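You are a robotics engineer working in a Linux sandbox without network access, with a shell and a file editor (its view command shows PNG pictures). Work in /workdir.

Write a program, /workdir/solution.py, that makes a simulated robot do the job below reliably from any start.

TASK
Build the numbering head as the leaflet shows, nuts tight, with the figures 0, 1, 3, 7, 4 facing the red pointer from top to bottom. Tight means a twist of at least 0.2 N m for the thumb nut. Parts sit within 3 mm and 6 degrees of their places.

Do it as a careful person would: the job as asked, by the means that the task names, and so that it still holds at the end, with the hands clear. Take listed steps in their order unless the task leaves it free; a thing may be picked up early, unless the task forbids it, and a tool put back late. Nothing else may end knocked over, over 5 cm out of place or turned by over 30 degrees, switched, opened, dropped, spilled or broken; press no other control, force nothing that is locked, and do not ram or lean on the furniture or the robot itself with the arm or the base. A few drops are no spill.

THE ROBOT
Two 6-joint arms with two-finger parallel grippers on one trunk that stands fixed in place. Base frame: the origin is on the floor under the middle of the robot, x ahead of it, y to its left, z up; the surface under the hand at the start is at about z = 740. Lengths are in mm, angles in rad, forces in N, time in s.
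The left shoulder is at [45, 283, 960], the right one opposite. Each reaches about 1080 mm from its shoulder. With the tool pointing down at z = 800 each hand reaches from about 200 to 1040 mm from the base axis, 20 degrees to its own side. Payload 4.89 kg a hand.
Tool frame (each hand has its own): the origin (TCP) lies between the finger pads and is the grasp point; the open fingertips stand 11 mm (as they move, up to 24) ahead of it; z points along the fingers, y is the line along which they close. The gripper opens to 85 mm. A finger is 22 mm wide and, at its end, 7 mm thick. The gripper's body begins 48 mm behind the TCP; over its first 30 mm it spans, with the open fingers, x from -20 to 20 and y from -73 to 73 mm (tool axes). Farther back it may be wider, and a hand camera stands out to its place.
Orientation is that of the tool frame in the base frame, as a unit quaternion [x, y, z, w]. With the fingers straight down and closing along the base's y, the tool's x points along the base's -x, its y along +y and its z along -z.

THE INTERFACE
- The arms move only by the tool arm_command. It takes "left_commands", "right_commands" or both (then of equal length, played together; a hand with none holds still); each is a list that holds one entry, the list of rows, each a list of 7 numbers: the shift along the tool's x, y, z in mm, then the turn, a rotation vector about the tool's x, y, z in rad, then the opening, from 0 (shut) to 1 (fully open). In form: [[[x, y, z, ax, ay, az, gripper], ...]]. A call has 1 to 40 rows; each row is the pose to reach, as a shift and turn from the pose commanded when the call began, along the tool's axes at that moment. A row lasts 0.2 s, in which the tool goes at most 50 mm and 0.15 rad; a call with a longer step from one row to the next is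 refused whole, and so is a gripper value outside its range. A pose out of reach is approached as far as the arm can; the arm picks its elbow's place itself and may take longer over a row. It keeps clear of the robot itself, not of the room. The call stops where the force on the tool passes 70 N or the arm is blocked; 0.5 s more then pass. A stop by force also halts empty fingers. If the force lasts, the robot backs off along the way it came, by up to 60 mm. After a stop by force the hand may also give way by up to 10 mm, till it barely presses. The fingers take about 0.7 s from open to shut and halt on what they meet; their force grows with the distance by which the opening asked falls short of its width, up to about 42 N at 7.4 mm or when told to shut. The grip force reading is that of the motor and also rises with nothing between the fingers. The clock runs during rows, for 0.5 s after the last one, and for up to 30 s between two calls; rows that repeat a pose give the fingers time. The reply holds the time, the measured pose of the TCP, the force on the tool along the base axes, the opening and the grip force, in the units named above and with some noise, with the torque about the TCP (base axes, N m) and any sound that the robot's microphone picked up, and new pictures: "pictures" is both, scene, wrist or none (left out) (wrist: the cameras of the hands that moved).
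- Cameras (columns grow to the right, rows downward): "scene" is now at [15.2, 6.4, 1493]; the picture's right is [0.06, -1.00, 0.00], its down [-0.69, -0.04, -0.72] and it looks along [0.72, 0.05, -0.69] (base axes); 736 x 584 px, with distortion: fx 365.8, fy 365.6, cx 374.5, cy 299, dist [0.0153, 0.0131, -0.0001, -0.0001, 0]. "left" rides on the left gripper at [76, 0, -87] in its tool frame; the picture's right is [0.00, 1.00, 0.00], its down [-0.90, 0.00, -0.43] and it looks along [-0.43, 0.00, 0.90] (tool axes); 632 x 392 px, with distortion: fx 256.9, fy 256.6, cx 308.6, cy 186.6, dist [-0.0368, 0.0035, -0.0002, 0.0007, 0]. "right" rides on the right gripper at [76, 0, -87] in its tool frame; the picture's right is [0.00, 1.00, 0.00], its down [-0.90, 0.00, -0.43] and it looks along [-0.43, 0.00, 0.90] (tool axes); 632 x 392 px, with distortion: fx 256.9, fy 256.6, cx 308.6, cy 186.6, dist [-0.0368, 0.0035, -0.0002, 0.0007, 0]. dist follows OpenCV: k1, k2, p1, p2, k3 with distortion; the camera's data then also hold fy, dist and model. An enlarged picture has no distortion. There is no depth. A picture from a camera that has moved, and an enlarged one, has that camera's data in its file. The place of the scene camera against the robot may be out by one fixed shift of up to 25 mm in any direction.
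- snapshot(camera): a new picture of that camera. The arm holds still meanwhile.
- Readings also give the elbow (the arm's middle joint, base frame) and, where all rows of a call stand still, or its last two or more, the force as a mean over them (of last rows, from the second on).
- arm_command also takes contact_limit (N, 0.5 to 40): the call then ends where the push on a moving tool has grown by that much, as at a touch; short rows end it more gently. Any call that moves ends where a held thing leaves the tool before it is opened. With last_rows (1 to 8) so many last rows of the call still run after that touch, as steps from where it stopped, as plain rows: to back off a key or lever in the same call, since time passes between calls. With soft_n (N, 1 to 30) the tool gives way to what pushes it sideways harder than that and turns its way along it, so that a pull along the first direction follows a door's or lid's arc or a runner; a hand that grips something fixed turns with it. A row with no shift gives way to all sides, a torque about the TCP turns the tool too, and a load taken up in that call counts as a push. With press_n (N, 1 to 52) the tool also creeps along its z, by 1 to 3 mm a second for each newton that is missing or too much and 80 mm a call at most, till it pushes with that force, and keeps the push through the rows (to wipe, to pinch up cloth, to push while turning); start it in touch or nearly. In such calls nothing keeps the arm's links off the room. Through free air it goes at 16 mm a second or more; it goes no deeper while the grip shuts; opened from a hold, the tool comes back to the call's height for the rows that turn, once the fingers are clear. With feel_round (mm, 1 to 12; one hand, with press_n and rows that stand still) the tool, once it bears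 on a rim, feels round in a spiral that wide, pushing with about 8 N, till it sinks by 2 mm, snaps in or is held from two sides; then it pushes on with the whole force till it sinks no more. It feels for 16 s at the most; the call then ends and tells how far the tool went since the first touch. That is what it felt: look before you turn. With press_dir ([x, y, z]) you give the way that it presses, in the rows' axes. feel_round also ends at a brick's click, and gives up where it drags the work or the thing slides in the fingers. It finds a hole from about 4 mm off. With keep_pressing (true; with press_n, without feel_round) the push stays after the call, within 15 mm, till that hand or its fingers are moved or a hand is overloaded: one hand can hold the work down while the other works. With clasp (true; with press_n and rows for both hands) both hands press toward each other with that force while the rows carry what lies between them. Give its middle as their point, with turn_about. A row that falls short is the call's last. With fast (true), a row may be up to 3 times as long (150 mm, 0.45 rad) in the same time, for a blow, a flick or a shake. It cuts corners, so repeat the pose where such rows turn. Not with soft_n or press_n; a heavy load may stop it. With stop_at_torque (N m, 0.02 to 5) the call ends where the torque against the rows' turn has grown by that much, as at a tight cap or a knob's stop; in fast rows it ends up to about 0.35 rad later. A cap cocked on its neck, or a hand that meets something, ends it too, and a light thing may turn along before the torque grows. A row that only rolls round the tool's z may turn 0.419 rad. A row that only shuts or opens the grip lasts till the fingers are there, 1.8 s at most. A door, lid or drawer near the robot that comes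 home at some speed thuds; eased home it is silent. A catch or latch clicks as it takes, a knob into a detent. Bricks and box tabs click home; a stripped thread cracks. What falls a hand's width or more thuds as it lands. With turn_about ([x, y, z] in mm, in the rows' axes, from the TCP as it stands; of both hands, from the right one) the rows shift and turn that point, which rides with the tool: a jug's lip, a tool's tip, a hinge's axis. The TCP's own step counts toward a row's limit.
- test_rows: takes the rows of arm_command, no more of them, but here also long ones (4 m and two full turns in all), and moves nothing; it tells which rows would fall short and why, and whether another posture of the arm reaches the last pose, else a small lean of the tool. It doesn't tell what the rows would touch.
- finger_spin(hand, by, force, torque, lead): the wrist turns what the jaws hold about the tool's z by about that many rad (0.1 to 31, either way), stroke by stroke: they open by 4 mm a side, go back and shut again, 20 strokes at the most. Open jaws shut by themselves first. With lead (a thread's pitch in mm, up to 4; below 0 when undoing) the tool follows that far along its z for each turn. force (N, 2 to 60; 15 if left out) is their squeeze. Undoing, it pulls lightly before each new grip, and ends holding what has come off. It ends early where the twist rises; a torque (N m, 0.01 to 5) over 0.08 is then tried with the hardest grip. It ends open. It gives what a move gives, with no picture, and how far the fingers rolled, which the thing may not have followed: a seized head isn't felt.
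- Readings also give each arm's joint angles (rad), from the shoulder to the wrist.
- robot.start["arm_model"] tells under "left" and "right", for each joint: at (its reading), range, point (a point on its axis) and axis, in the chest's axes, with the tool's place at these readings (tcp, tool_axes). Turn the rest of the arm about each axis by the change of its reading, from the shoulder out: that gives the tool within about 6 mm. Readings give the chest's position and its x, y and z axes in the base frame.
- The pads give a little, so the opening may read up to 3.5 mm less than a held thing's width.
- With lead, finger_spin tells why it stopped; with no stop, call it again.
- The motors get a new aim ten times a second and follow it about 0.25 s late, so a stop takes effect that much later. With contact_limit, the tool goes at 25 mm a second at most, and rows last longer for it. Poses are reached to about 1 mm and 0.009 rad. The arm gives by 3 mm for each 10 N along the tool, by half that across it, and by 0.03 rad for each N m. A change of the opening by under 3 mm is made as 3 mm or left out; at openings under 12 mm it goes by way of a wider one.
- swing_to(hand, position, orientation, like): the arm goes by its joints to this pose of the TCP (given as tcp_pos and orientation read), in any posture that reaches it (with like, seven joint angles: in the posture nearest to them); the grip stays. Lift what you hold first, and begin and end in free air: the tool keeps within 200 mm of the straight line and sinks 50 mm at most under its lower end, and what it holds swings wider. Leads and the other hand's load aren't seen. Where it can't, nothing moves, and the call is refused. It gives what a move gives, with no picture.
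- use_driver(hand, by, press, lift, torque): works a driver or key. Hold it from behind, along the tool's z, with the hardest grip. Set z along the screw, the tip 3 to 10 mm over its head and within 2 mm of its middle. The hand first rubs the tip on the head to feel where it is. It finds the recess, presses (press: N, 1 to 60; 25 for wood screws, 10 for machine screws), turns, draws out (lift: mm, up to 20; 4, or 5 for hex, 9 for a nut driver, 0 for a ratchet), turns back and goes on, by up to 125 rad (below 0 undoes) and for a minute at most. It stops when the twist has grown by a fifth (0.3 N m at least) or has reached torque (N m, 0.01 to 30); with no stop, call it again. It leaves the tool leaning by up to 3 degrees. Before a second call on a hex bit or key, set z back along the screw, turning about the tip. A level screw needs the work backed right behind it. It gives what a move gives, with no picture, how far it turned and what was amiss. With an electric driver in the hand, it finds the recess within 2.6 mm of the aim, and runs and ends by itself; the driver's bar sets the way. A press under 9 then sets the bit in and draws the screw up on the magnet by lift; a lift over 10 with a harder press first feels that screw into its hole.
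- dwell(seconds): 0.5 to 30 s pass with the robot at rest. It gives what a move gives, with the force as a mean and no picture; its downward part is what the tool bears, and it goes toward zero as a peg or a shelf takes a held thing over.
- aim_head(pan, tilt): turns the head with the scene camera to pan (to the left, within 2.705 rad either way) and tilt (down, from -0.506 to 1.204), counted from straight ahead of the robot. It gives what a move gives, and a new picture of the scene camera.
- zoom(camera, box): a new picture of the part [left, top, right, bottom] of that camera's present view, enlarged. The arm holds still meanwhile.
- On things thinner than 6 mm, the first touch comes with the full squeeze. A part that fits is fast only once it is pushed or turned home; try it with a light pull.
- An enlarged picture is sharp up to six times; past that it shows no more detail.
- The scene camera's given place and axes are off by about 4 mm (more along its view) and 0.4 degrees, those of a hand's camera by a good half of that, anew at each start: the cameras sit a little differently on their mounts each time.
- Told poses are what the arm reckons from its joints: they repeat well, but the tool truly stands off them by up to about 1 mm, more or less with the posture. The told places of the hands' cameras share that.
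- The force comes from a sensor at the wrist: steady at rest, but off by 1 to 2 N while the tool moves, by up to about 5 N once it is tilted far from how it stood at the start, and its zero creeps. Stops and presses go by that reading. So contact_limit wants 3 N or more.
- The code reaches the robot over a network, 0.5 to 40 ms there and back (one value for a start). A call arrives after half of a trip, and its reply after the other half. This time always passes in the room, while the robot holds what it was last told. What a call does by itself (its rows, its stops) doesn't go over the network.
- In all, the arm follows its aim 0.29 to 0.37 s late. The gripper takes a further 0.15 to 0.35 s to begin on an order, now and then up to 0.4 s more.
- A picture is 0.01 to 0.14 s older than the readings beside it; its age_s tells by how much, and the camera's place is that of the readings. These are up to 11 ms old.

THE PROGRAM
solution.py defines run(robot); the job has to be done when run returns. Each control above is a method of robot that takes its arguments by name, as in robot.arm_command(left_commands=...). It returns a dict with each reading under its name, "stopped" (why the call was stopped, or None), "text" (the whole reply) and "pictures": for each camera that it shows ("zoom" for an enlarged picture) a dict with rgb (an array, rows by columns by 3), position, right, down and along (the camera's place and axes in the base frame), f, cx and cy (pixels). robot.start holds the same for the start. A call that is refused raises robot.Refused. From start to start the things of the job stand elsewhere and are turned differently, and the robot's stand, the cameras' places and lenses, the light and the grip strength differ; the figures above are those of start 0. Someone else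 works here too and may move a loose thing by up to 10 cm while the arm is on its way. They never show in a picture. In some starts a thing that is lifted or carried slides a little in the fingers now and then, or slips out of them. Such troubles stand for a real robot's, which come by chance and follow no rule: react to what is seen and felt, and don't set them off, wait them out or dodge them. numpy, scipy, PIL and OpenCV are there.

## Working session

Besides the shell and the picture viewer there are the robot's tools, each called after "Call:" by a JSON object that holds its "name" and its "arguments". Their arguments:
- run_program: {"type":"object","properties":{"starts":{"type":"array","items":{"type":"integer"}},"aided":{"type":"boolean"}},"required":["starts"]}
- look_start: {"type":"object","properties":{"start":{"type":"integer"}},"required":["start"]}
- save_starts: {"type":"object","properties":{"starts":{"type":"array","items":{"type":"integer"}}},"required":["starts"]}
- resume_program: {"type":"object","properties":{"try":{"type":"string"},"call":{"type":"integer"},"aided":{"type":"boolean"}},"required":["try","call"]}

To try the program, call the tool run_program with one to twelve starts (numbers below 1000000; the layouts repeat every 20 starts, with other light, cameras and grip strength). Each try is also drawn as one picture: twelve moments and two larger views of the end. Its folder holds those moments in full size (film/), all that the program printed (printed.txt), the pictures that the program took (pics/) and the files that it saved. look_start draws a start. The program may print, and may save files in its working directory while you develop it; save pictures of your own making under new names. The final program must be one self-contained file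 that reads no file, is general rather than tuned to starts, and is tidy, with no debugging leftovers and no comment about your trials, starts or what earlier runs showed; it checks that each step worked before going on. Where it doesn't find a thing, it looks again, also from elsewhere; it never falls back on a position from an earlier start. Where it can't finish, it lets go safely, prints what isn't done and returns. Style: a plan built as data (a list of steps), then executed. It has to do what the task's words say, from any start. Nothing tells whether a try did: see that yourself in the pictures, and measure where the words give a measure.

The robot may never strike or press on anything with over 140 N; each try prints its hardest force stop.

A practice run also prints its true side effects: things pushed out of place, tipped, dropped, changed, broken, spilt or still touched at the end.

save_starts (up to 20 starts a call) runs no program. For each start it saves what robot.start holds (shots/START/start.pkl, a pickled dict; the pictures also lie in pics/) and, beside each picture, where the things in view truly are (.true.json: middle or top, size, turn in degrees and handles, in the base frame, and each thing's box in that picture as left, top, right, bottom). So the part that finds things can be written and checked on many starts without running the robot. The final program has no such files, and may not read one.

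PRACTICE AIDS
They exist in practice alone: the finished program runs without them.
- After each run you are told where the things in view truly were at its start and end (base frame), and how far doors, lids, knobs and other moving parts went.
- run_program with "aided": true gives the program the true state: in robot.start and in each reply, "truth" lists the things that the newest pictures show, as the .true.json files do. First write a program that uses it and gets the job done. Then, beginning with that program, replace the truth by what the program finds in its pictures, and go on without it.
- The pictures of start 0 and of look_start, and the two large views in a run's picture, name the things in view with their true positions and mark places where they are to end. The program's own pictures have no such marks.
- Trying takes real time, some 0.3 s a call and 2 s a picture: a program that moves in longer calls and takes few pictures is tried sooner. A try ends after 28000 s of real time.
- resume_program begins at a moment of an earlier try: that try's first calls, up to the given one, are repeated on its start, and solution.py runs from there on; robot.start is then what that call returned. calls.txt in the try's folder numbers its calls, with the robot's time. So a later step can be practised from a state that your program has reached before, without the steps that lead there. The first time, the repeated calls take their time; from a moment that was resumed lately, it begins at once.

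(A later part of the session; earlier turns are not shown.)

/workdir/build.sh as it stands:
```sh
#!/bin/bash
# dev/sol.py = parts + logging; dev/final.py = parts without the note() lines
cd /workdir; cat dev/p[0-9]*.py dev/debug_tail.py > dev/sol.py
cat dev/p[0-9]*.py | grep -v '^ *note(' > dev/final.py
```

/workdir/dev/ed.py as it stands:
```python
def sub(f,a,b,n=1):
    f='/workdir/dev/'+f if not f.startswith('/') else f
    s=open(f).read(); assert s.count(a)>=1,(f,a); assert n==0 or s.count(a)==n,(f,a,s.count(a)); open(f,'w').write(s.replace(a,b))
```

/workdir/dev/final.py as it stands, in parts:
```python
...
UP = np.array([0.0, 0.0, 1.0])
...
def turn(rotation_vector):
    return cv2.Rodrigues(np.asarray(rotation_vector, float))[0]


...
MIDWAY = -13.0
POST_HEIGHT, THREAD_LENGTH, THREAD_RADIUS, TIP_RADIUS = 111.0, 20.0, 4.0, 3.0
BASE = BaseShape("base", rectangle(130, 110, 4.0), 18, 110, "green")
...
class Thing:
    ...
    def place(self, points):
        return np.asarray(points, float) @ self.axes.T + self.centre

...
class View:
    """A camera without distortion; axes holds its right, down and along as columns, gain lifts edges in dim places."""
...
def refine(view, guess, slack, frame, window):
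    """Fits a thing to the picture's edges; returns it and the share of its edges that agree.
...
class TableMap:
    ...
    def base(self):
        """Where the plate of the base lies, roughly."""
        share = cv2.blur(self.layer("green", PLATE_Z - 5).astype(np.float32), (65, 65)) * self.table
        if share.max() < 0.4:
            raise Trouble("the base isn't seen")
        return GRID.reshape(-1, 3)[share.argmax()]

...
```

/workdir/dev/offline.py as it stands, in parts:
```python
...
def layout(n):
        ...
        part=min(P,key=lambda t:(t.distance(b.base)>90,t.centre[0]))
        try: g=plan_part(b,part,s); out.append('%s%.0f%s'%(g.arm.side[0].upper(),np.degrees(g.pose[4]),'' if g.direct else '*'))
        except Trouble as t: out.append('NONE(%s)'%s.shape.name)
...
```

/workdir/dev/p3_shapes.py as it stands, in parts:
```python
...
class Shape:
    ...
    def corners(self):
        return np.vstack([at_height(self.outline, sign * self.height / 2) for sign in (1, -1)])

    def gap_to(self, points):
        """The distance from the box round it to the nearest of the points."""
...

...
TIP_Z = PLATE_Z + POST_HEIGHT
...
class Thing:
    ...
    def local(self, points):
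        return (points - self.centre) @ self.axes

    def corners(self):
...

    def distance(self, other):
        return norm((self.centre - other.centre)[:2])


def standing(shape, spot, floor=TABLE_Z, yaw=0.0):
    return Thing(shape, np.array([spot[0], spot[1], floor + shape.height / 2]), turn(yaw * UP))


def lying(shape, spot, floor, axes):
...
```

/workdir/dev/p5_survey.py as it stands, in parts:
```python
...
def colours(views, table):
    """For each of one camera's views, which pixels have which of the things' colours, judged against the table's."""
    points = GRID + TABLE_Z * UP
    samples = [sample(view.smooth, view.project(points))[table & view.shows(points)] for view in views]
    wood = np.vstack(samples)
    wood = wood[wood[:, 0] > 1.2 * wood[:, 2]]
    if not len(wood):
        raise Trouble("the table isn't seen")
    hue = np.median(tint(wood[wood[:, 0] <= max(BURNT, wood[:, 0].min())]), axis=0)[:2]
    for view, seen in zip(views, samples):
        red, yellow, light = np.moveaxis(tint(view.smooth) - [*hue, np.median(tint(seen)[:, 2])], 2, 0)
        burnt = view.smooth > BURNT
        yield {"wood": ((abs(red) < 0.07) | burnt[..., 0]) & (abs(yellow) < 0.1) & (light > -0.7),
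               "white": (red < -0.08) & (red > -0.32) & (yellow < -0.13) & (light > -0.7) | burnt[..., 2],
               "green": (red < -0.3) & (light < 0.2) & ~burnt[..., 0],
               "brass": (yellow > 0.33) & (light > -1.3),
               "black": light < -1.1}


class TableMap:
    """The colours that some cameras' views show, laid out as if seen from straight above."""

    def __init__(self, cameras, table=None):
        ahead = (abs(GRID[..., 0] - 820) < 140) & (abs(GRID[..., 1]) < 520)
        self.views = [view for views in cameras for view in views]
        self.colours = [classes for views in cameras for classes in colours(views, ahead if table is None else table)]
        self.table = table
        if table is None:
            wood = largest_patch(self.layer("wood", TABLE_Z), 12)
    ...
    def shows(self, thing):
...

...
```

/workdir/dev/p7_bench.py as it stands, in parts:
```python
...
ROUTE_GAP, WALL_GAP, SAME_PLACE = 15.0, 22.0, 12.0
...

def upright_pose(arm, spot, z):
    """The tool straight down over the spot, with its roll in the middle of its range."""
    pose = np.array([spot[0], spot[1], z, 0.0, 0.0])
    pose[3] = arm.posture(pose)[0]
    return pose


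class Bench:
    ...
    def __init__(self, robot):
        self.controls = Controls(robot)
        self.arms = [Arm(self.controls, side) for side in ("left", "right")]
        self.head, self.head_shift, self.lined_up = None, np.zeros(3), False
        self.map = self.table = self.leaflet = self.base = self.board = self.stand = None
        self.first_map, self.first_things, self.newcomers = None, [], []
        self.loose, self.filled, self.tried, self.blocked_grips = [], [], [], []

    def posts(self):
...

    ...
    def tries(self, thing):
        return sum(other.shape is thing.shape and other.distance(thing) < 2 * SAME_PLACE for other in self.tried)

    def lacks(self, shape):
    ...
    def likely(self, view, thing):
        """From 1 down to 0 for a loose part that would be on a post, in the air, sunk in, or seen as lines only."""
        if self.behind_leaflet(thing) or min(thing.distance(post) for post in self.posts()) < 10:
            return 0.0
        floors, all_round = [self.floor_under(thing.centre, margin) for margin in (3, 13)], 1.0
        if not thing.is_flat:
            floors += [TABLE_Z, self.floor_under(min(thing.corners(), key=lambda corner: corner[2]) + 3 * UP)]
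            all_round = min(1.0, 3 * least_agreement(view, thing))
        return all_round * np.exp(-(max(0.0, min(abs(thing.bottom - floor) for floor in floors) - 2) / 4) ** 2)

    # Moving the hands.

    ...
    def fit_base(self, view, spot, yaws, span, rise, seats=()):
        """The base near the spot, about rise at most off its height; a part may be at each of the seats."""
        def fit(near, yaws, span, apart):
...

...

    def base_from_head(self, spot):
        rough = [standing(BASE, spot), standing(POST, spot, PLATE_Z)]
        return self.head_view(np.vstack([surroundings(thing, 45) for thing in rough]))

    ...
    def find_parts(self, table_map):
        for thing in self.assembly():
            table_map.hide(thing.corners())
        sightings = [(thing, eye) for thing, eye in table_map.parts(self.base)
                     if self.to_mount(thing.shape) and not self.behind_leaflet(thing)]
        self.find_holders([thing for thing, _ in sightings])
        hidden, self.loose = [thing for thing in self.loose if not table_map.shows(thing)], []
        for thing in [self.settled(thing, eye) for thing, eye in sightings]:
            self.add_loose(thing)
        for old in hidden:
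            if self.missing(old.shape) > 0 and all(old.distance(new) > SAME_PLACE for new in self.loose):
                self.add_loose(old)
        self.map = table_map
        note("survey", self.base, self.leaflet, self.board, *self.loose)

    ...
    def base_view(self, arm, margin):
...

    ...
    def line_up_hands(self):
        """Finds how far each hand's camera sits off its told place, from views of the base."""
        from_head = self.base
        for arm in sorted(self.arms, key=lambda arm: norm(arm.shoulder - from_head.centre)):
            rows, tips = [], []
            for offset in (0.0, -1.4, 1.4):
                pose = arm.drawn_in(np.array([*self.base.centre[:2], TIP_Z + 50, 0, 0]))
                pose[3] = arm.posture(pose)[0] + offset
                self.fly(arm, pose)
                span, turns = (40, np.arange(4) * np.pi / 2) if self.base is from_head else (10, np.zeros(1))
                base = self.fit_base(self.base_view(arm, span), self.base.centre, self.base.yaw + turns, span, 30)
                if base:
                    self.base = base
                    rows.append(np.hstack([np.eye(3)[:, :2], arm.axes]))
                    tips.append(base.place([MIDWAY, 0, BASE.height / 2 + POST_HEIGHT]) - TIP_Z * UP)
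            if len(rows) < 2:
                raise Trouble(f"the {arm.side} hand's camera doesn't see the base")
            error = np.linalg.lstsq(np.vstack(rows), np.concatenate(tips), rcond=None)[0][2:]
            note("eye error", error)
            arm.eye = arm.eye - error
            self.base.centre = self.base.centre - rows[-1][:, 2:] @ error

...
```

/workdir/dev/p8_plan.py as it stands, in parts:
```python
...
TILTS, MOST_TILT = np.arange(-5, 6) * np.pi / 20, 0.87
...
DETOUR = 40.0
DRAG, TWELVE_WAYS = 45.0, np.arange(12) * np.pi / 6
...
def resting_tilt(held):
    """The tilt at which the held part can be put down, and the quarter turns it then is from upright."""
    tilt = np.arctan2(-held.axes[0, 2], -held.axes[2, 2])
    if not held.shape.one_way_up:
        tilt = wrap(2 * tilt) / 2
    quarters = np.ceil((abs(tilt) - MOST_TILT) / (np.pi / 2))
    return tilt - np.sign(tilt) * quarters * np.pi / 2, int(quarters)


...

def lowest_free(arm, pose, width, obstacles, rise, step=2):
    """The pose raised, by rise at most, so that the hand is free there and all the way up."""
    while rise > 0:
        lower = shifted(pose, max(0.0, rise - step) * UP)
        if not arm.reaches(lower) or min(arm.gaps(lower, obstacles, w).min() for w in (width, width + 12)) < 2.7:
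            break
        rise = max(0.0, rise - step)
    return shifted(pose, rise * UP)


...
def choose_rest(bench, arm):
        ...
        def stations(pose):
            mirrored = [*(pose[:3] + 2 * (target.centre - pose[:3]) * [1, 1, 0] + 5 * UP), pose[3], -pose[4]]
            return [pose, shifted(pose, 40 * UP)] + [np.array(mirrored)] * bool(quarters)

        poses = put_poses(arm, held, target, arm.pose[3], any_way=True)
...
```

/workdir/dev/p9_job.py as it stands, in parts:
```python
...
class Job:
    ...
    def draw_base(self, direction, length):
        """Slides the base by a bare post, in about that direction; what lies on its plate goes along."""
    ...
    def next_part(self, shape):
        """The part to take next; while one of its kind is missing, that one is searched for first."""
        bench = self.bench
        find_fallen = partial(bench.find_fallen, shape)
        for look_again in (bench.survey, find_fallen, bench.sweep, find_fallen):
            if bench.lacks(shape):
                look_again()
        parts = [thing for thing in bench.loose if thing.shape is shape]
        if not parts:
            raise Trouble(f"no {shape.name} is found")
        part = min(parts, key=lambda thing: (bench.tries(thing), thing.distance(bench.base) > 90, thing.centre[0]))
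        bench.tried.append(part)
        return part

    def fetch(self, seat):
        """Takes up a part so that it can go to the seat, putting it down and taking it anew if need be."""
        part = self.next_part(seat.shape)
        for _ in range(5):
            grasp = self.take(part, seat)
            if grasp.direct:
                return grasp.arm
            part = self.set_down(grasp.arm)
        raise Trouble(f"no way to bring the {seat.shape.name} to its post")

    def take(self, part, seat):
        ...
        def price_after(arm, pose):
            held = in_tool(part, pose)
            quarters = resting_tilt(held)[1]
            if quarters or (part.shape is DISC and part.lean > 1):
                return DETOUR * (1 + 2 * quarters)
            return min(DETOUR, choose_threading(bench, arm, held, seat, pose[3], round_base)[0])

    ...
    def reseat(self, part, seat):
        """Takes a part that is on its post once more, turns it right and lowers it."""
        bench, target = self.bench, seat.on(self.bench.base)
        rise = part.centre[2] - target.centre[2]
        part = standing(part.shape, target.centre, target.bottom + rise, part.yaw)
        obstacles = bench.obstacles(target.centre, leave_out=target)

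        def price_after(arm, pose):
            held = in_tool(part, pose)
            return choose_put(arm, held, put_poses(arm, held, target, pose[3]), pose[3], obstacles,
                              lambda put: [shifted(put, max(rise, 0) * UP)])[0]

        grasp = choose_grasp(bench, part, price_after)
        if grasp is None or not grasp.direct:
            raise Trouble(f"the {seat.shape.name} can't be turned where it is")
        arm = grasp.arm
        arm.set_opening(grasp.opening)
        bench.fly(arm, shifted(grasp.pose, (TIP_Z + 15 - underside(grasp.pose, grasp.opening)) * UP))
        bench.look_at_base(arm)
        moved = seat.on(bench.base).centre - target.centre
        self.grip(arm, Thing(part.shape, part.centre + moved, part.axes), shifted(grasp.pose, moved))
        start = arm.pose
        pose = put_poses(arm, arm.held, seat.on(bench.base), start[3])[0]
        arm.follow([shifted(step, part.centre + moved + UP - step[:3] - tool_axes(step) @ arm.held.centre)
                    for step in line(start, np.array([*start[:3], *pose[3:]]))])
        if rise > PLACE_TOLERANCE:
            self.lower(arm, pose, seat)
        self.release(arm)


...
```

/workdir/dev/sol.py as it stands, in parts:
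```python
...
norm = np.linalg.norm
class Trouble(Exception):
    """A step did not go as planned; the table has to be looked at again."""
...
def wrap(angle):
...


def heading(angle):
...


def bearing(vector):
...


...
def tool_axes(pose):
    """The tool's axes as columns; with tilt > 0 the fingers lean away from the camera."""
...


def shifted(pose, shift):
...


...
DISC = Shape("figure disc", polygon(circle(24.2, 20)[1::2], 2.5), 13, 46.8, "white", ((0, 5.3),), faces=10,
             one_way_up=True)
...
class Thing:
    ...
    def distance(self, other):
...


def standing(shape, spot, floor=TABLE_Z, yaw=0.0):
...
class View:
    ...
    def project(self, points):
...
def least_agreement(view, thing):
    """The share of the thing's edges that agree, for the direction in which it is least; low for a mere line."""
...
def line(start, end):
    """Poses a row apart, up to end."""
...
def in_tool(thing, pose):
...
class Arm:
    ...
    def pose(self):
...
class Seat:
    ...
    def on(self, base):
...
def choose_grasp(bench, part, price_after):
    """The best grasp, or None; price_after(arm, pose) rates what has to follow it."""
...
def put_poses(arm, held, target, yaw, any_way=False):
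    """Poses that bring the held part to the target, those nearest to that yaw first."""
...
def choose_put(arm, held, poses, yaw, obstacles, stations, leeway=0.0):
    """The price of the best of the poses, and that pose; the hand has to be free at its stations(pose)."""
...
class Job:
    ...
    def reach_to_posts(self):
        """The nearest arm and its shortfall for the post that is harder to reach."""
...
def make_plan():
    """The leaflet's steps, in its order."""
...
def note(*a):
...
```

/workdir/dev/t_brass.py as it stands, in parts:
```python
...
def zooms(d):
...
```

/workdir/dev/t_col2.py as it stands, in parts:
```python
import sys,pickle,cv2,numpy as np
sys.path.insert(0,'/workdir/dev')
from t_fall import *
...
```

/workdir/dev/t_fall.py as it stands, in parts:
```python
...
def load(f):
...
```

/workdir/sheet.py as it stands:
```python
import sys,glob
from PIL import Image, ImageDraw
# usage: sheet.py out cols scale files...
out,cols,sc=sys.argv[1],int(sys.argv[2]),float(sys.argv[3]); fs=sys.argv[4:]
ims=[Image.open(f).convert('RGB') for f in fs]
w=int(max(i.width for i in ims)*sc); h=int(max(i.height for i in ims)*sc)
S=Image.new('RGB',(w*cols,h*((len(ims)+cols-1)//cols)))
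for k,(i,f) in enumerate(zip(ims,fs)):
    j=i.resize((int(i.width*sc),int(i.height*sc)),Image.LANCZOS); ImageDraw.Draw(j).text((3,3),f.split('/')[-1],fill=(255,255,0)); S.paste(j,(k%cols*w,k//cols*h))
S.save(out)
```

```bash
cd /workdir && ls runs/040_start3/ | head -20; python3 sheet.py /tmp/s.png 3 1.0 runs/040_start3/fit_010_base.jpg runs/040_start3/fit_012_base.jpg runs/040_start3/fit_014_base.jpg runs/040_start3/fit_114_base.jpg runs/040_start3/fit_145_base.jpg runs/040_start3/fit_115_seat.jpg; sed -n 1,12p runs/036_start60/log.txt | cut -c1-120;  sed -n 1,12p runs/034_start11/log.txt | cut -c1-120; sed -n 1,12p runs/036_start57/log.txt | cut -c1-120
```

```text
calls.txt
film
film.png
fit_007_base.jpg
fit_010_base.jpg
fit_012_base.jpg
fit_014_base.jpg
fit_019_base.jpg
fit_021_base.jpg
fit_023_base.jpg
fit_026_base.jpg
fit_030_base.jpg
fit_034_base.jpg
fit_040_base.jpg
fit_043_part.jpg
fit_045_part.jpg
fit_057_base.jpg
fit_061_part.jpg
fit_063_part.jpg
fit_068_base.jpg
0 t0 STEP find the base and the parts
7 t8 base base[ 748.46 -132.31  763.44] y-172.0 a[-0.   0.1] 0.84
9 t29 base base[ 750.43 -118.52  747.6 ] y-172.8 a[-0.2 -0.3] 0.77
11 t32 base base[ 748.1  -118.69  753.37] y-172.3 a[-0.2 -0. ] 0.76
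13 t38 base base[ 748.32 -120.42  753.22] y-172.4 a[ 0.1 -0. ] 0.84
13 t38 eye error [ 0.3  -0.24 -2.42]
17 t50 base base[ 747.59 -119.51  750.57] y-172.0 a[-0.1  0.1] 0.89
19 t54 base base[ 748.46 -118.86  750.41] y-172.0 a[-0.1  0.1] 0.87
21 t60 base base[ 748.47 -120.94  750.5 ] y-172.1 a[-0.1  0. ] 0.92
21 t60 eye error [ 1.09 -0.49 -1.51]
24 t67 base base[ 749.27 -132.46  762.69] y-172.0 a[-0.   0.1] 0.84
24 t67 head shift [ -0.49  12.68 -13.7 ]
0 t0 STEP find the base and the parts
7 t8 base base[821.76  56.48 747.87] y-2.6 a[ 0.1 -0.4] 0.76
9 t29 base base[800.13  42.74 748.04] y-2.7 a[ 0.1 -0.1] 0.63
11 t33 base base[802.36  48.75 753.44] y-2.9 a[-0.2  0.2] 0.72
13 t39 base base[802.83  41.18 753.25] y-2.8 a[ 0.3 -0.2] 0.80
13 t39 eye error [ 3.43 -2.36 -2.59]
17 t51 base base[799.83  43.66 752.29] y-2.3 a[ 0.3 -0. ] 0.83
19 t55 base base[801.88  48.39 752.38] y-2.3 a[ 0.  -0.2] 0.79
21 t61 base base[805.08  40.95 751.92] y-2.2 a[-0.   0.2] 0.74
21 t61 eye error [ 3.69 -0.04 -3.23]
21 t61 head shift [-17.61 -11.94   0.85]
27 t68 base base[804.01  44.51 748.89] y-2.6 a[ 0.1 -0.4] 0.74
0 t0 STEP find the base and the parts
7 t10 base base[813.21   4.58 758.61] y142.9 a[-0.1  0.1] 0.87
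10 t32 base base[818.84  17.11 745.6 ] y143.4 a[-0.3 -0.1] 0.84
12 t35 base base[817.99  13.62 744.97] y143.5 a[-0.1  0.4] 0.81
14 t41 base base[815.46  19.1  745.41] y143.5 a[ 0.1 -0.3] 0.86
14 t41 eye error [-1.59  1.52  3.66]
19 t55 base base[816.53  14.64 752.09] y143.4 a[-0.1  0. ] 0.87
21 t58 base base[816.17  13.68 746.29] y144.0 a[0.  0.2] 0.66
23 t64 base base[818.75  16.03 752.22] y143.5 a[-0.2 -0.1] 0.80
23 t64 eye error [-0.02 -0.99 -1.23]
26 t71 base base[813.29   4.56 758.54] y142.8 a[-0.2  0.1] 0.86
26 t71 head shift [ 4.49 11.26 -7.54]
```

View /tmp/s.png

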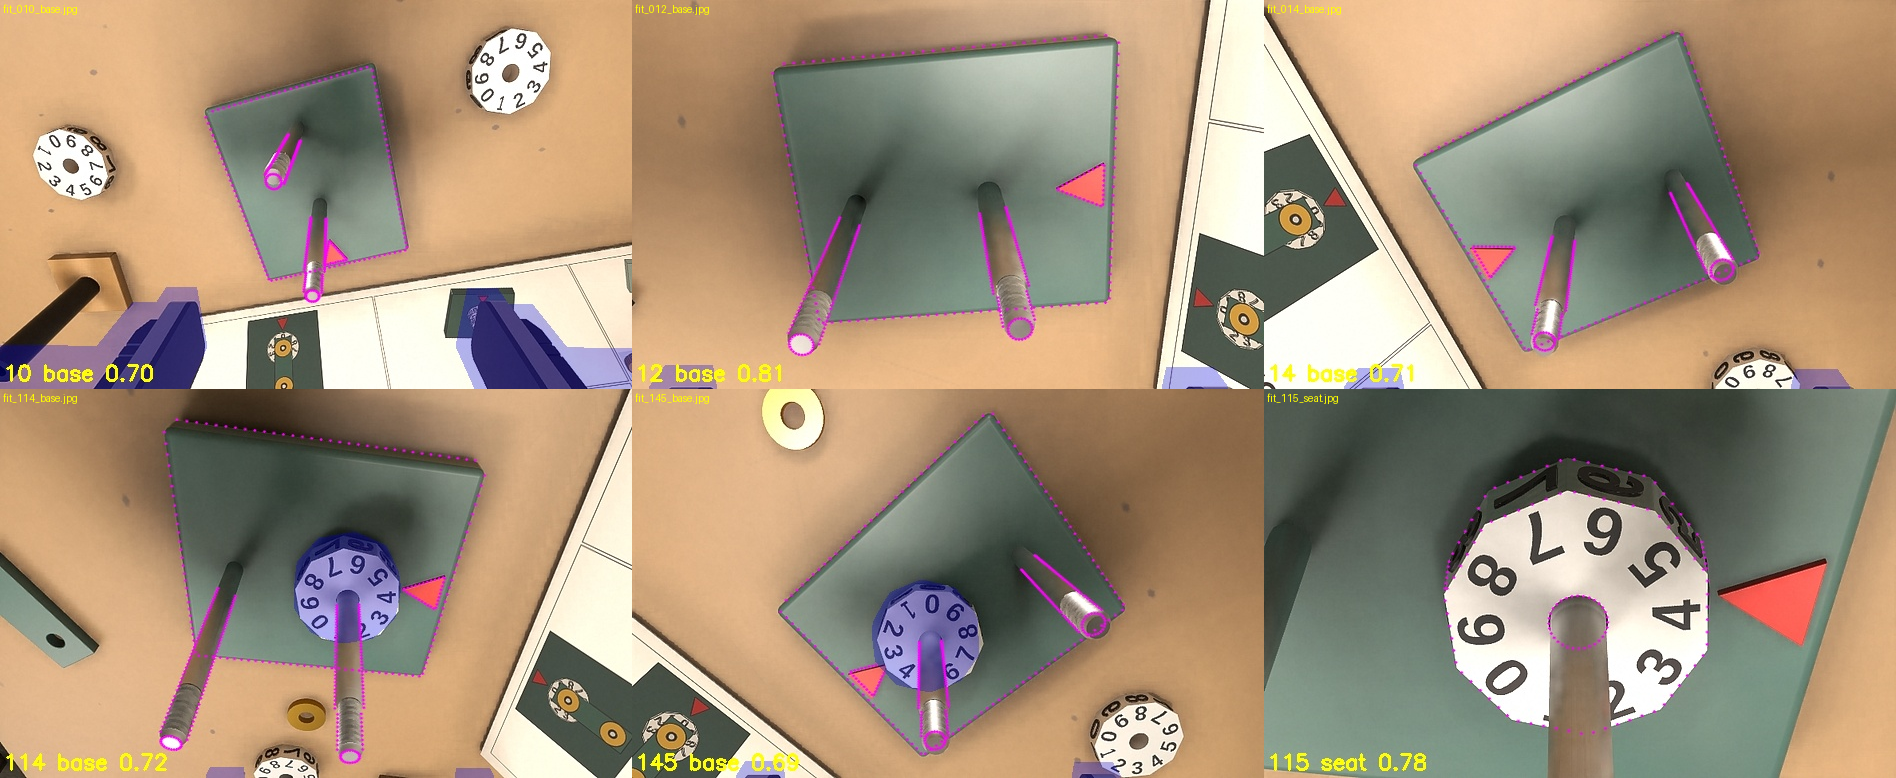

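```bash
cd /workdir && cat dev/t_brass.py | head -30; ls runs/040_start3/pics | head; cat runs/040_start3/pics/$(ls runs/040_start3/pics | grep zoom | grep json | head -1); head -20 runs/040_start3/calls.txt | cut -c1-150
```

```text
import sys,glob,re,cv2,numpy as np
def zooms(d):
    calls=[int(l.split()[0]) for l in open(d+'/calls.txt') if l.split()[-1]=='zoom']
    pics=sorted(glob.glob(d+'/pics/*_zoom.png'),key=lambda p:int(p.split('/')[-1].split('_')[0]))
    return dict(zip(calls,pics)),len(calls),len(pics)
if __name__=='__main__':
  out=[]
  for d in sorted(glob.glob('/workdir/runs/0[123]*_start*')):
    if not glob.glob(d+'/log.txt') or d.split('/')[-1][:3] not in ('018','020','034','035'): continue
    Z,a,b=zooms(d)
    if a!=b: print(d,a,b)
    for l in open(d+'/log.txt'):
        w=l.split()
        if len(w)>4 and w[2]=='part' and w[3][:3] in('rin','nut') and float(w[-1])>0.6:
            n=int(w[0]); f=cv2.imread('%s/fit_%03d_part.jpg'%(d,n))
            if f is None or n not in Z: continue
            raw=cv2.imread(Z[n])[...,::-1].astype(np.float32)
            if raw.shape!=f.shape: continue
            f=f.astype(int); dots=(f[...,0]-f[...,1]>60)&(f[...,2]-f[...,1]>60)
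            s=cv2.GaussianBlur(raw,(0,0),1.0); y=np.log((s[...,1]+8)/(s[...,2]+8)); y-=np.median(y)
            row=[]
            for th in (0.15,0.2,0.25,0.3):
                m=((y>th)|(s[...,0]>248)).astype(np.uint8); m=cv2.dilate(m,np.ones((15,15)))
                row+=[m[dots].mean(),m.mean()]
            out.append((row,d.split('/')[-1],n,w[3][:4]))
  R=np.array([o[0] for o in out]); print(len(R))
  print('edge cover pct 0,1,5,50',np.percentile(R[:,::2],[0,1,5,50],axis=0).round(2).tolist())
  print('area pct 50,90,99',np.percentile(R[:,1::2],[50,90,99],axis=0).round(2).tolist())
  for o in sorted(out,key=lambda o:o[0][4])[:10]: print(np.round(o[0][::2],2),o[1:])
000_left.json
000_left.png
000_right.json
000_right.png
000_scene.json
000_scene.png
004_scene.json
004_scene.png
005_zoom.json
005_zoom.png
{"position": [19.0, 0.0, 1499.3], "right": [-0.0001, -1.0, 0.0], "down": [-0.644, 0.0001, -0.7651], "along": [0.7651, -0.0001, -0.644], "f": 1069.8, "cx": -175.9, "cy": 226.4, "age_s": 0.021}1 2.9 s arm_command
2 6.3 s arm_command
3 7.3 s aim_head
4 7.4 s zoom
5 7.4 s zoom
6 7.5 s zoom
7 8.3 s zoom
8 24.8 s arm_command
9 25.7 s arm_command
10 25.7 s zoom
11 29.4 s arm_command
12 29.4 s zoom
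13 35.2 s arm_command
14 35.2 s zoom
15 41.0 s arm_command
16 42.0 s arm_command
17 47.6 s arm_command
18 48.7 s arm_command
19 48.7 s zoom
20 52.0 s arm_command
```

```bash
cd /workdir && cat > dev/t_cal.py <<'E'
import sys,glob,re,json,cv2,numpy as np
sys.path.insert(0,'/workdir/dev')
from final import *
from t_brass import zooms
def pic(p):
    j=json.load(open(p[:-4]+'.json')); j['rgb']=cv2.imread(p)[...,::-1].copy(); return j
def polish(view,base,rise=30):
    tips=base.place([MIDWAY,0,BASE.height/2+POST_HEIGHT])
    sight=(tips-view.eye)/(tips-view.eye)[2]
    return [refine(view,replace(base,centre=base.centre+dz*sight),np.array((5,5,rise/8,0.003,0.003,0.05)),np.eye(3),5) for dz in np.arange(-6,6.1,2)]
for d in sorted(glob.glob('/workdir/runs/036_*')+glob.glob('/workdir/runs/034_*')+glob.glob('/workdir/runs/040_start3')):
    Z,_,_=zooms(d); L=open(d+'/log.txt').read().split('\n'); out=[]; k=0
    for l in L[2:]:
        if 'eye error' in l:
            k+=1; out.append('|')
            if k==2: break
        m=re.match(r'(\d+) t\d+ base base\[([^\]]*)\] y(\S+) a\[[^\]]*\] ([\d.]+)',l)
        if not m: continue
        c=np.array(m[2].split(),float); base=Thing(BASE,c,turn(np.radians(float(m[3]))*UP))
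        view=View(pic(Z[int(m[1])]))
        fits=polish(view,base); b,q=max(fits,key=lambda f:f[1])
        out.append('%.1f(%.2f)>%.1f(%.2f)'%(c[2]-749,float(m[4]),b.centre[2]-749,q))
    print(d[14:],*out,flush=True)
E
time python3 dev/t_cal.py
```

```text
034_start0 0.1(0.89)>0.4(0.89) 0.3(0.75)>0.5(0.75) 0.2(0.80)>0.2(0.80) | 0.1(0.81)>0.1(0.81) 0.3(0.79)>0.2(0.79) 0.1(0.85)>0.0(0.85) |
034_start11 -1.0(0.63)>4.5(0.76) 4.4(0.72)>4.3(0.73) 4.2(0.80)>4.1(0.82) | 3.3(0.83)>3.7(0.84) 3.4(0.79)>3.3(0.80) 2.9(0.74)>3.1(0.74) |
034_start16 4.7(0.69)>4.6(0.70) 4.0(0.80)>3.8(0.81) 4.1(0.77)>4.0(0.79) | 2.2(0.81)>2.2(0.81) 3.3(0.77)>3.5(0.78) 3.4(0.84)>3.4(0.85) |
034_start18 0.5(0.89)>0.7(0.89) 0.8(0.82)>0.8(0.82) 0.6(0.82)>0.3(0.82) | 1.1(0.88)>0.9(0.88) 1.1(0.87)>1.5(0.87) 1.1(0.93)>0.9(0.85) |
034_start2 1.9(0.80)>2.0(0.80) 1.7(0.82)>1.2(0.82) 1.1(0.81)>1.4(0.81) | -6.0(0.79)>-5.9(0.83) -5.7(0.84)>-6.1(0.88) -6.3(0.84)>-6.2(0.88) |
034_start5 -3.4(0.89)>-3.2(0.91) -3.8(0.85)>-4.1(0.86) -4.0(0.83)>-4.2(0.85) | -1.5(0.87)>-1.5(0.88) -1.4(0.80)>-1.4(0.80) -1.5(0.90)>-1.4(0.91) |
034_start7 2.5(0.83)>2.6(0.83) 2.5(0.85)>2.6(0.86) 2.1(0.79)>2.4(0.79) | -1.4(0.82)>-1.1(0.82) -1.2(0.84)>-1.4(0.84) -1.6(0.76)>-1.4(0.76) |
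034_start9 -4.3(0.84)>-4.0(0.86) -4.2(0.76)>-4.5(0.77) -4.2(0.81)>-4.7(0.83) | -2.1(0.85)>-2.2(0.86) -2.4(0.82)>-2.6(0.83) -2.3(0.75)>-2.4(0.75) |
036_start103 0.2(0.81)>0.5(0.81) 0.7(0.83)>0.6(0.83) 0.5(0.84)>0.5(0.84) | 0.4(0.81)>0.6(0.81) 0.1(0.80)>0.5(0.80) 0.9(0.79)>0.4(0.79) |
036_start52 -0.8(0.76)>-0.5(0.76) -1.1(0.78)>-1.0(0.78) -0.8(0.87)>-1.1(0.87) | -2.2(0.91)>-1.8(0.91) -2.1(0.82)>-1.7(0.83) -2.5(0.79)>-2.4(0.80) |
036_start53 -4.0(0.78)>-4.3(0.80) -4.0(0.79)>-4.0(0.81) -4.2(0.78)>-4.4(0.80) | 0.4(0.83)>0.3(0.83) 0.5(0.84)>0.6(0.84) 0.5(0.80)>0.4(0.80) |
036_start55 1.7(0.79)>1.6(0.80) 1.7(0.78)>1.6(0.78) 1.9(0.71)>1.9(0.71) | -1.2(0.81)>-1.4(0.81) -1.1(0.87)>-1.2(0.87) -1.1(0.80)>-1.1(0.81) |
036_start56 -1.6(0.70)>-1.4(0.70) -2.7(0.75)>-2.4(0.76) -2.0(0.74)>-2.0(0.75) | -3.5(0.81)>-5.0(0.82) -3.7(0.80)>-3.3(0.82) -3.7(0.83)>-3.6(0.85) |
036_start57 -3.4(0.84)>-3.7(0.86) -4.0(0.81)>-4.2(0.83) -3.6(0.86)>-3.8(0.87) | 3.1(0.87)>3.1(0.88) -2.7(0.66)>2.9(0.87) 3.2(0.80)>3.2(0.81) |
036_start59 2.1(0.88)>2.2(0.88) 1.9(0.89)>1.9(0.89) 1.4(0.82)>1.4(0.82) | 2.0(0.85)>1.9(0.85) 2.4(0.79)>2.6(0.80) 2.3(0.80)>2.1(0.81) |
036_start60 -1.4(0.77)>4.5(0.93) 4.4(0.76)>4.2(0.78) 4.2(0.84)>3.8(0.86) | 1.6(0.89)>1.2(0.90) 1.4(0.87)>1.1(0.87) 1.5(0.92)>1.6(0.92) |
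036_start61 1.0(0.84)>1.1(0.84) 0.8(0.84)>0.9(0.85) 0.8(0.75)>1.1(0.75) | -2.9(0.88)>-2.6(0.89) -2.5(0.87)>-2.6(0.88) -3.0(0.87)>-3.1(0.87) |
036_start62 -2.0(0.85)>-1.9(0.86) -2.2(0.84)>-2.5(0.85) -2.5(0.80)>-2.5(0.81) | -1.9(0.83)>-1.9(0.84) -2.1(0.88)>-2.3(0.89) -2.3(0.89)>-2.6(0.90) |
040_start3 -0.7(0.70)>3.8(0.85) 4.0(0.81)>4.2(0.82) 0.6(0.71)>3.8(0.83) | -5.5(0.78)>-5.5(0.81) -4.9(0.74)>-4.8(0.77) -4.3(0.77)>-4.9(0.77) |
real	0m13.782s
user	0m13.549s
sys	0m0.074s
```

```bash
cd /workdir && cat > dev/t_reseat.py <<'E'
import sys; sys.path.insert(0,'/workdir/dev')
from offline import *
import time
def plan_reseat(bench,part,seat):
    target=seat.on(bench.base); rise=part.centre[2]-target.centre[2]
    obstacles=bench.obstacles(target.centre,leave_out=target)
    def price_after(arm,pose):
        held=in_tool(part,pose)
        return choose_put(arm,held,put_poses(arm,held,target,pose[3]),pose[3],obstacles,lambda put:[shifted(put,max(rise,0)*UP)])[0]
    return choose_grasp(bench,part,price_after)
if __name__=='__main__':
  for n in map(int,sys.argv[1:]):
    b=layout(n); out=[]
    J=Job.__new__(Job); J.bench=b
    arm,beyond=J.reach_to_posts()
    if beyond>=-4: b.base.centre=b.base.centre+(beyond+12)*heading(bearing(arm.shoulder-b.base.centre))
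    for step in make_plan():
        if step.action is not Job.mount: continue
        s=step.arguments[0]
        P=[t for t in b.loose if t.shape is s.shape]
        if P: b.loose.remove(min(P,key=lambda t:(t.distance(b.base)>90,t.centre[0])))
        if s.shape is DISC:
            t=s.on(b.base); r=[]
            for off in (0.1,-0.2,1.5,3.0):
                g=plan_reseat(b,standing(DISC,t.centre,t.bottom,t.yaw+off),s)
                r.append('--' if g is None else '%s%.0f%s'%(g.arm.side[0].upper(),np.degrees(g.pose[4]),'' if g.direct else '*'))
            out.append(','.join(r))
        b.filled.append(s)
    print(n,b.base.centre[:2].round(),round(np.degrees(b.base.yaw)),'  '.join(out),flush=True)
E
time python3 dev/t_reseat.py 3 0 1 2 4 5 6 7 8 9 2>&1 | tail -12 & (sleep 1; python3 dev/t_reseat.py 10 11 12 13 14 15 16 17 18 19 2>&1 | tail -12); wait
```

```text
10 [733.  27.] 0 R45,R45,L27,L45  L27,R27,R18,L45  L27,L27,L0,L0  L0,L0,L0,L0  L0,L0,L0,L0
11 [804.  45.] -2 L45,R36,--,--  L27,L18,--,--  L27,L27,L0,L0  L0,L0,L0,L0  L0,L0,L0,L0
12 [789.  65.] -97 L45,L45,R45,--  L27,L27,L18,--  L27,L27,L0,L0  L0,L0,L0,L0  L0,L0,L0,L0
13 [817.  73.] 18 L45,L45,--,--  L27,L18,--,--  L27,L27,L0,L0  L0,L0,L0,L0  L0,L0,L0,L0
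14 [741.  33.] 32 L45,L45,L27,R45  L27,L27,L27,R45  L27,L27,L27,L0  L0,L0,L0,L0  L0,L0,L0,L0
15 [738. -63.] 22 L45,L45,R27,R45  L27,L27,R18,R45  L27,L27,L0,L0  L0,L0,L0,L0  L0,L0,L0,L0
16 [844. -29.] 127 L45,L45,L45,--  L27,L27,L27,--  L27,L27,L27,L0  L0,L0,L0,L0  L0,L0,L0,L0
17 [809.  12.] 143 L45,L45,L45,L45  L27,L27,L27,L45  L27,L27,L27,L0  L0,L0,L0,L0  L0,L0,L0,L0
18 [ 782. -159.] -176 R45,R45,R45,R45  R27,R27,R27,R45  R27,R27,R27,R0  R0,R0,R0,R0  R0,R0,R0,R0
19 [738. -29.] 168 L45,L45,L45,L45  L27,L27,L27,L45  L27,L27,L27,L0  L0,L0,L0,L0  L0,L0,L0,L0
3 [874. 119.] 3 --,L45,--,--  L18,L45,--,--  L0,L0,L0,L0  L0,L0,L0,L0  L0,L0,L0,L0
0 [ 748. -120.] -172 R45,R45,R45,R45  R27,R27,R27,R45  R27,R27,R27,R0  R0,R0,R0,R0  R0,R0,R0,R0
1 [825. -54.] 170 L45,L45,L45,--  L27,L27,L27,--  L27,L27,L27,L0  L0,L0,L0,L0  L0,L0,L0,L0
2 [823. -78.] -120 L45,L45,R36,--  L27,L27,R27,--  L27,L27,R27,R0  R0,R0,R0,R0  R0,R0,R0,R0
4 [790.  -7.] 20 L45,L45,--,--  L27,L18,--,--  L27,L27,L0,L0  L0,L0,L0,L0  L0,L0,L0,L0
5 [ 748. -114.] -86 L45,L45,R36,--  R27,R27,R27,--  L27,R27,R27,L0  L0,L0,L0,L0  L0,L0,L0,L0
6 [ 760. -130.] 9 R45,R45,R27,R45  L27,R27,R27,R45  R27,R27,R27,L0  R0,R0,R0,L0  R0,R0,R0,R0
7 [821. 110.] -111 L45,L45,R36,--  L27,L27,L18,--  L27,L27,L0,L0  L0,L0,L0,L0  L0,L0,L0,L0
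8 [807.  50.] -169 L45,L45,L45,--  L27,L27,L27,--  L27,L27,L27,L0  L0,L0,L0,L0  L0,L0,L0,L0
9 [698.  75.] 5 L45,L45,L36,L45  L27,L27,L27,L45  L27,L27,L0,L0  L0,L0,L0,L0  L0,L0,L0,L0
real	3m3.321s
user	3m0.986s
sys	0m0.517s
```

```bash
cd /workdir && cat dev/ed.py && cp -r dev /tmp/dev_before_041 && cat > /tmp/e1.py <<'E'
import sys; sys.path.insert(0,'/workdir/dev')
from ed import sub
# calibration: the best depth
sub('p7_bench.py','''    def base_from_head(self, spot):
''','''    def base_from_head(self, spot):
''')
sub('p7_bench.py','''def upright_pose(arm, spot, z):
''','''def post_tips(base):
    """The point midway between the tips of the posts."""
    return base.place([MIDWAY, 0, BASE.height / 2 + POST_HEIGHT])


def at_best_depth(view, base):
    """The base fitted anew from nearer and farther, as the plate's rounded edges show more than one line."""
    sight = post_tips(base) - view.eye
    fits = [refine(view, replace(base, centre=base.centre + rise * sight / sight[2]),
                   np.array([5, 5, 4, 0.003, 0.003, 0.05]), np.eye(3), 5) for rise in range(-6, 7, 2)]
    return max(fits, key=lambda fit: fit[1])[0]


def upright_pose(arm, spot, z):
''')
sub('p7_bench.py','''                base = self.fit_base(self.base_view(arm, span), self.base.centre, self.base.yaw + turns, span, 30)
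                if base:
                    self.base = base
                    rows.append(np.hstack([np.eye(3)[:, :2], arm.axes]))
                    tips.append(base.place([MIDWAY, 0, BASE.height / 2 + POST_HEIGHT]) - TIP_Z * UP)
''','''                view = self.base_view(arm, span)
                base = self.fit_base(view, self.base.centre, self.base.yaw + turns, span, 30)
                if base:
                    self.base = at_best_depth(view, base)
                    note("depth", self.base)
                    rows.append(np.hstack([np.eye(3)[:, :2], arm.axes]))
                    tips.append(post_tips(self.base) - TIP_Z * UP)
''')
# only tries in vain count
sub('p9_job.py','''        part = min(parts, key=lambda thing: (bench.tries(thing), thing.distance(bench.base) > 90, thing.centre[0]))
        bench.tried.append(part)
        return part
''','''        return min(parts, key=lambda thing: (bench.tries(thing), thing.distance(bench.base) > 90, thing.centre[0]))
''')
sub('p9_job.py','''            grasp = self.take(part, seat)
            if grasp.direct:
''','''            self.bench.tried_in_vain.append(part)
            grasp = self.take(part, seat)
            self.bench.tried_in_vain.pop()
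            if grasp.direct:
''')
sub('p7_bench.py','''self.loose, self.filled, self.tried, self.blocked_grips''','''self.loose, self.filled, self.tried_in_vain, self.blocked_grips''')
sub('p7_bench.py','''        return sum(other.shape is thing.shape and other.distance(thing) < 2 * SAME_PLACE for other in self.tried)
''','''        return sum(old.shape is thing.shape and old.distance(thing) < 2 * SAME_PLACE for old in self.tried_in_vain)
''')
# a disc that doesn't lie flat is put down first
sub('p9_job.py','''            if quarters or (part.shape is DISC and part.lean > 1):
                return DETOUR * (1 + 2 * quarters)
''','''            if quarters or (part.shape is DISC and part.lean > 0.1):
                return DETOUR * (1 + 2 * abs(quarters))
''')
# the grasp that follows a quarter turn
sub('p8_plan.py','''    quarters = np.ceil((abs(tilt) - MOST_TILT) / (np.pi / 2))
    return tilt - np.sign(tilt) * quarters * np.pi / 2, int(quarters)
''','''    quarters = int(np.sign(tilt) * np.ceil((abs(tilt) - MOST_TILT) / (np.pi / 2)))
    return tilt - quarters * np.pi / 2, quarters
''')
sub('p8_plan.py','''            mirrored = [*(pose[:3] + 2 * (target.centre - pose[:3]) * [1, 1, 0] + 5 * UP), pose[3], -pose[4]]
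            return [pose, shifted(pose, 40 * UP)] + [np.array(mirrored)] * bool(quarters)
''','''            next_grip = np.array([*target.centre, pose[3], -np.sign(quarters) * np.pi / 4])
            next_grip = shifted(next_grip, 5 * UP - 16 * tool_axes(next_grip)[:, 2])
            return [pose, shifted(pose, 40 * UP)] + [next_grip, shifted(next_grip, 40 * UP)] * bool(quarters)
''')
# things that another part has come to lie on
sub('p7_bench.py','''        hidden, self.loose = [thing for thing in self.loose if not table_map.shows(thing)], []
''','''        hidden = [old for old in self.loose if not table_map.shows(old) or any(new.covers(old) for new, _ in sightings)]
        self.loose = []
''')
sub('p3_shapes.py','''        return norm((self.centre - other.centre)[:2])
''','''        return norm((self.centre - other.centre)[:2])

    def covers(self, other):
        """Whether it lies partly over a thing of another colour."""
        gap = other.shape.gap_to(other.local(self.corners()) * [1, 1, 0])
        return gap == 0 and self.shape.colour != other.shape.colour
''')
# colour
sub('p5_survey.py','''    wood = wood[wood[:, 0] > 1.2 * wood[:, 2]]
    if not len(wood):
        raise Trouble("the table isn't seen")
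''','''    if not len(wood):
        raise Trouble("the table isn't seen")
    warmth = wood[:, 0] / (wood[:, 2] + 1e-3)
    wood = wood[warmth >= min(1.2, warmth.max())]
''')
sub('p5_survey.py','''class TableMap:
''','''def colour_share(view, table, thing):
    """How much of the thing's outline in the picture is filled with the thing's colour."""
    hull = cv2.convexHull(np.clip(view.project(thing.corners()), -2e4, 2e4).astype(np.int32))
    inside = cv2.fillConvexPoly(np.zeros_like(view.cover), hull, 1) > 0
    return np.sum(next(colours([view], table))[thing.shape.colour] & inside) / max(1, inside.sum())


class TableMap:
''')
sub('p7_bench.py','''        """From 1 down to 0 for a loose part that would be on a post, in the air, sunk in, or seen as lines only."""
''','''        """From 1 down to 0 for a loose part that would be on a post, in the air, sunk in, or mere lines."""
''')
sub('p7_bench.py','''            all_round = min(1.0, 3 * least_agreement(view, thing))
''','''            all_round = min(1.0, 3 * least_agreement(view, thing))
            if thing.shape.colour in ("white", "black"):
                all_round *= min(1.0, 0.55 + 3 * colour_share(view, self.table, thing))
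''')
# stepwise turning on the post
sub('p9_job.py','''        """Takes a part that is on its post once more, turns it right and lowers it."""
        bench, target = self.bench, seat.on(self.bench.base)
        rise = part.centre[2] - target.centre[2]
        part = standing(part.shape, target.centre, target.bottom + rise, part.yaw)
        obstacles = bench.obstacles(target.centre, leave_out=target)

        def price_after(arm, pose):
            held = in_tool(part, pose)
            return choose_put(arm, held, put_poses(arm, held, target, pose[3]), pose[3], obstacles,
                              lambda put: [shifted(put, max(rise, 0) * UP)])[0]

        grasp = choose_grasp(bench, part, price_after)
        if grasp is None or not grasp.direct:
            raise Trouble(f"the {seat.shape.name} can't be turned where it is")
        arm = grasp.arm
''','''        """Takes a part that is on its post once more, turns it towards its right yaw and lowers it."""
        bench, target = self.bench, seat.on(self.bench.base)
        rise = part.centre[2] - target.centre[2]
        part = standing(part.shape, target.centre, target.bottom + rise, part.yaw)
        grasp, yaw = choose_twist(bench, part, target)
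        if grasp is None:
            if seat.shape is DISC:
                self.draw_base(np.pi, DRAG)
            raise Trouble(f"the {seat.shape.name} can't be turned where it is")
        arm = grasp.arm
''')
sub('p9_job.py','''        pose = put_poses(arm, arm.held, seat.on(bench.base), start[3])[0]
''','''        pose = put_poses(arm, arm.held, standing(part.shape, target.centre + moved, target.bottom, yaw), start[3])[0]
''')
sub('p8_plan.py','''def lowest_free(arm, pose, width, obstacles, rise, step=2):
''','''def choose_twist(bench, part, target):
    """A grasp that turns a part on its post to the target's yaw, or else part of the way; and the yaw it gets to."""
    obstacles, rise = bench.obstacles(target.centre, leave_out=target), max(0.0, part.bottom - target.bottom)

    def price_after(goal, arm, pose):
        held = in_tool(part, pose)
        return choose_put(arm, held, put_poses(arm, held, goal, pose[3]), pose[3], obstacles,
                          lambda put: [shifted(put, rise * UP)])[0]

    for most in (np.pi, 1.2, 0.5):
        yaw = part.yaw + np.clip(wrap(target.yaw - part.yaw), -most, most)
        grasp = choose_grasp(bench, part, partial(price_after, replace(target, axes=turn(yaw * UP))))
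        if grasp and grasp.direct:
            return grasp, yaw
    return None, None


def lowest_free(arm, pose, width, obstacles, rise, step=2):
''')
E
python3 /tmp/e1.py && ./build.sh && echo built
```

```text
def sub(f,a,b,n=1):
    f='/workdir/dev/'+f if not f.startswith('/') else f
    s=open(f).read(); assert s.count(a)>=1,(f,a); assert n==0 or s.count(a)==n,(f,a,s.count(a)); open(f,'w').write(s.replace(a,b))
built
```

```bash
cd /workdir && python3 - <<'E'
import sys; sys.path.insert(0,'/workdir/dev')
from ed import sub
sub('p3_shapes.py','other.local(self.corners()) * [1, 1, 0]','other.local(self.place(self.shape.skin)) * [1, 1, 0]')
E
./build.sh && cat > dev/t_reseat.py <<'E'
import sys; sys.path.insert(0,'/workdir/dev')
from offline import *
for n in map(int,sys.argv[1:]):
    b=layout(n); out=[]
    J=Job.__new__(Job); J.bench=b
    arm,beyond=J.reach_to_posts()
    if beyond>=-4: b.base.centre=b.base.centre+(beyond+12)*heading(bearing(arm.shoulder-b.base.centre))
    for step in make_plan()[:4]:
        if step.action is not Job.mount: continue
        s=step.arguments[0]
        P=[t for t in b.loose if t.shape is s.shape]
        if P: b.loose.remove(min(P,key=lambda t:(t.distance(b.base)>90,t.centre[0])))
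        if s.shape is DISC:
            t=s.on(b.base); r=[]
            for off in (0.1,-0.2,1.5,-3.0):
                yaw=t.yaw+off; k=''
                for i in range(9):
                    g,y=choose_twist(b,standing(DISC,t.centre,t.bottom,yaw),t)
                    if g is None:
                        if 'D' in k[-2:] and k.count('D')>1: k+='X'; break
                        k+='D'; b.base.centre=b.base.centre-[45,0,0]; t=s.on(b.base); continue
                    k+=g.arm.side[0]; yaw=y
                    if abs(wrap(yaw-t.yaw))<0.01: break
                b.base.centre=b.base.centre+[45*k.count('D'),0,0]; t=s.on(b.base)
                r.append(k)
            out.append(','.join(r))
        b.filled.append(s)
    print(n,b.base.centre[:2].round(),round(np.degrees(b.base.yaw)),'  '.join(out),flush=True)
E
(python3 dev/t_reseat.py 3 4 11 2>&1 | tail -12) & (python3 dev/t_reseat.py 13 7 16 2>&1 | tail -12); wait
```

```text
13 [817.  73.] 18 l,l,ll,llllll
7 [821. 110.] -111 l,l,r,ll
16 [844. -29.] 127 l,l,l,ll
3 [874. 119.] 3 Dl,l,Dlll,DllllDll
4 [790.  -7.] 20 l,l,ll,r
11 [804.  45.] -2 l,r,lll,llllDrr
```

```bash
cd /workdir && cat > dev/twist_tail.py <<'E'


# ---- fault injection: threads some discs with a wrong turn
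_wrong = {4: None, 7: None, 0: None}
_fetch1, _thread1 = Job.fetch, Job.thread
def _off(seat):
    if seat.shape is not DISC or seat.figure not in _wrong: return seat
    if _wrong[seat.figure] is None: _wrong[seat.figure] = float(np.random.RandomState().choice([0.25, -0.3, 1.3, -2.4, 4.4]))
    return replace(seat, figure=seat.figure + _wrong[seat.figure])
def _thread2(self, arm, seat):
    note('TWIST', _off(seat).figure - seat.figure)
    try: _thread1(self, arm, _off(seat))
    finally:
        if _off(seat) in self.maybe_on: self.maybe_on.add(seat)
Job.fetch = lambda self, seat: _fetch1(self, _off(seat))
Job.thread = _thread2
E
(cat dev/sol.py; echo 'DROPS={"spacer ring":1,"figure disc":1,"distance sleeve":1,"top cheek":1,"thumb nut":1}; FROM=0.0; KEEP=None'; cat dev/drop_tail.py dev/twist_tail.py) > solution.py; python3 -c "import ast;ast.parse(open('solution.py').read())"
```

```text
(no output)
```

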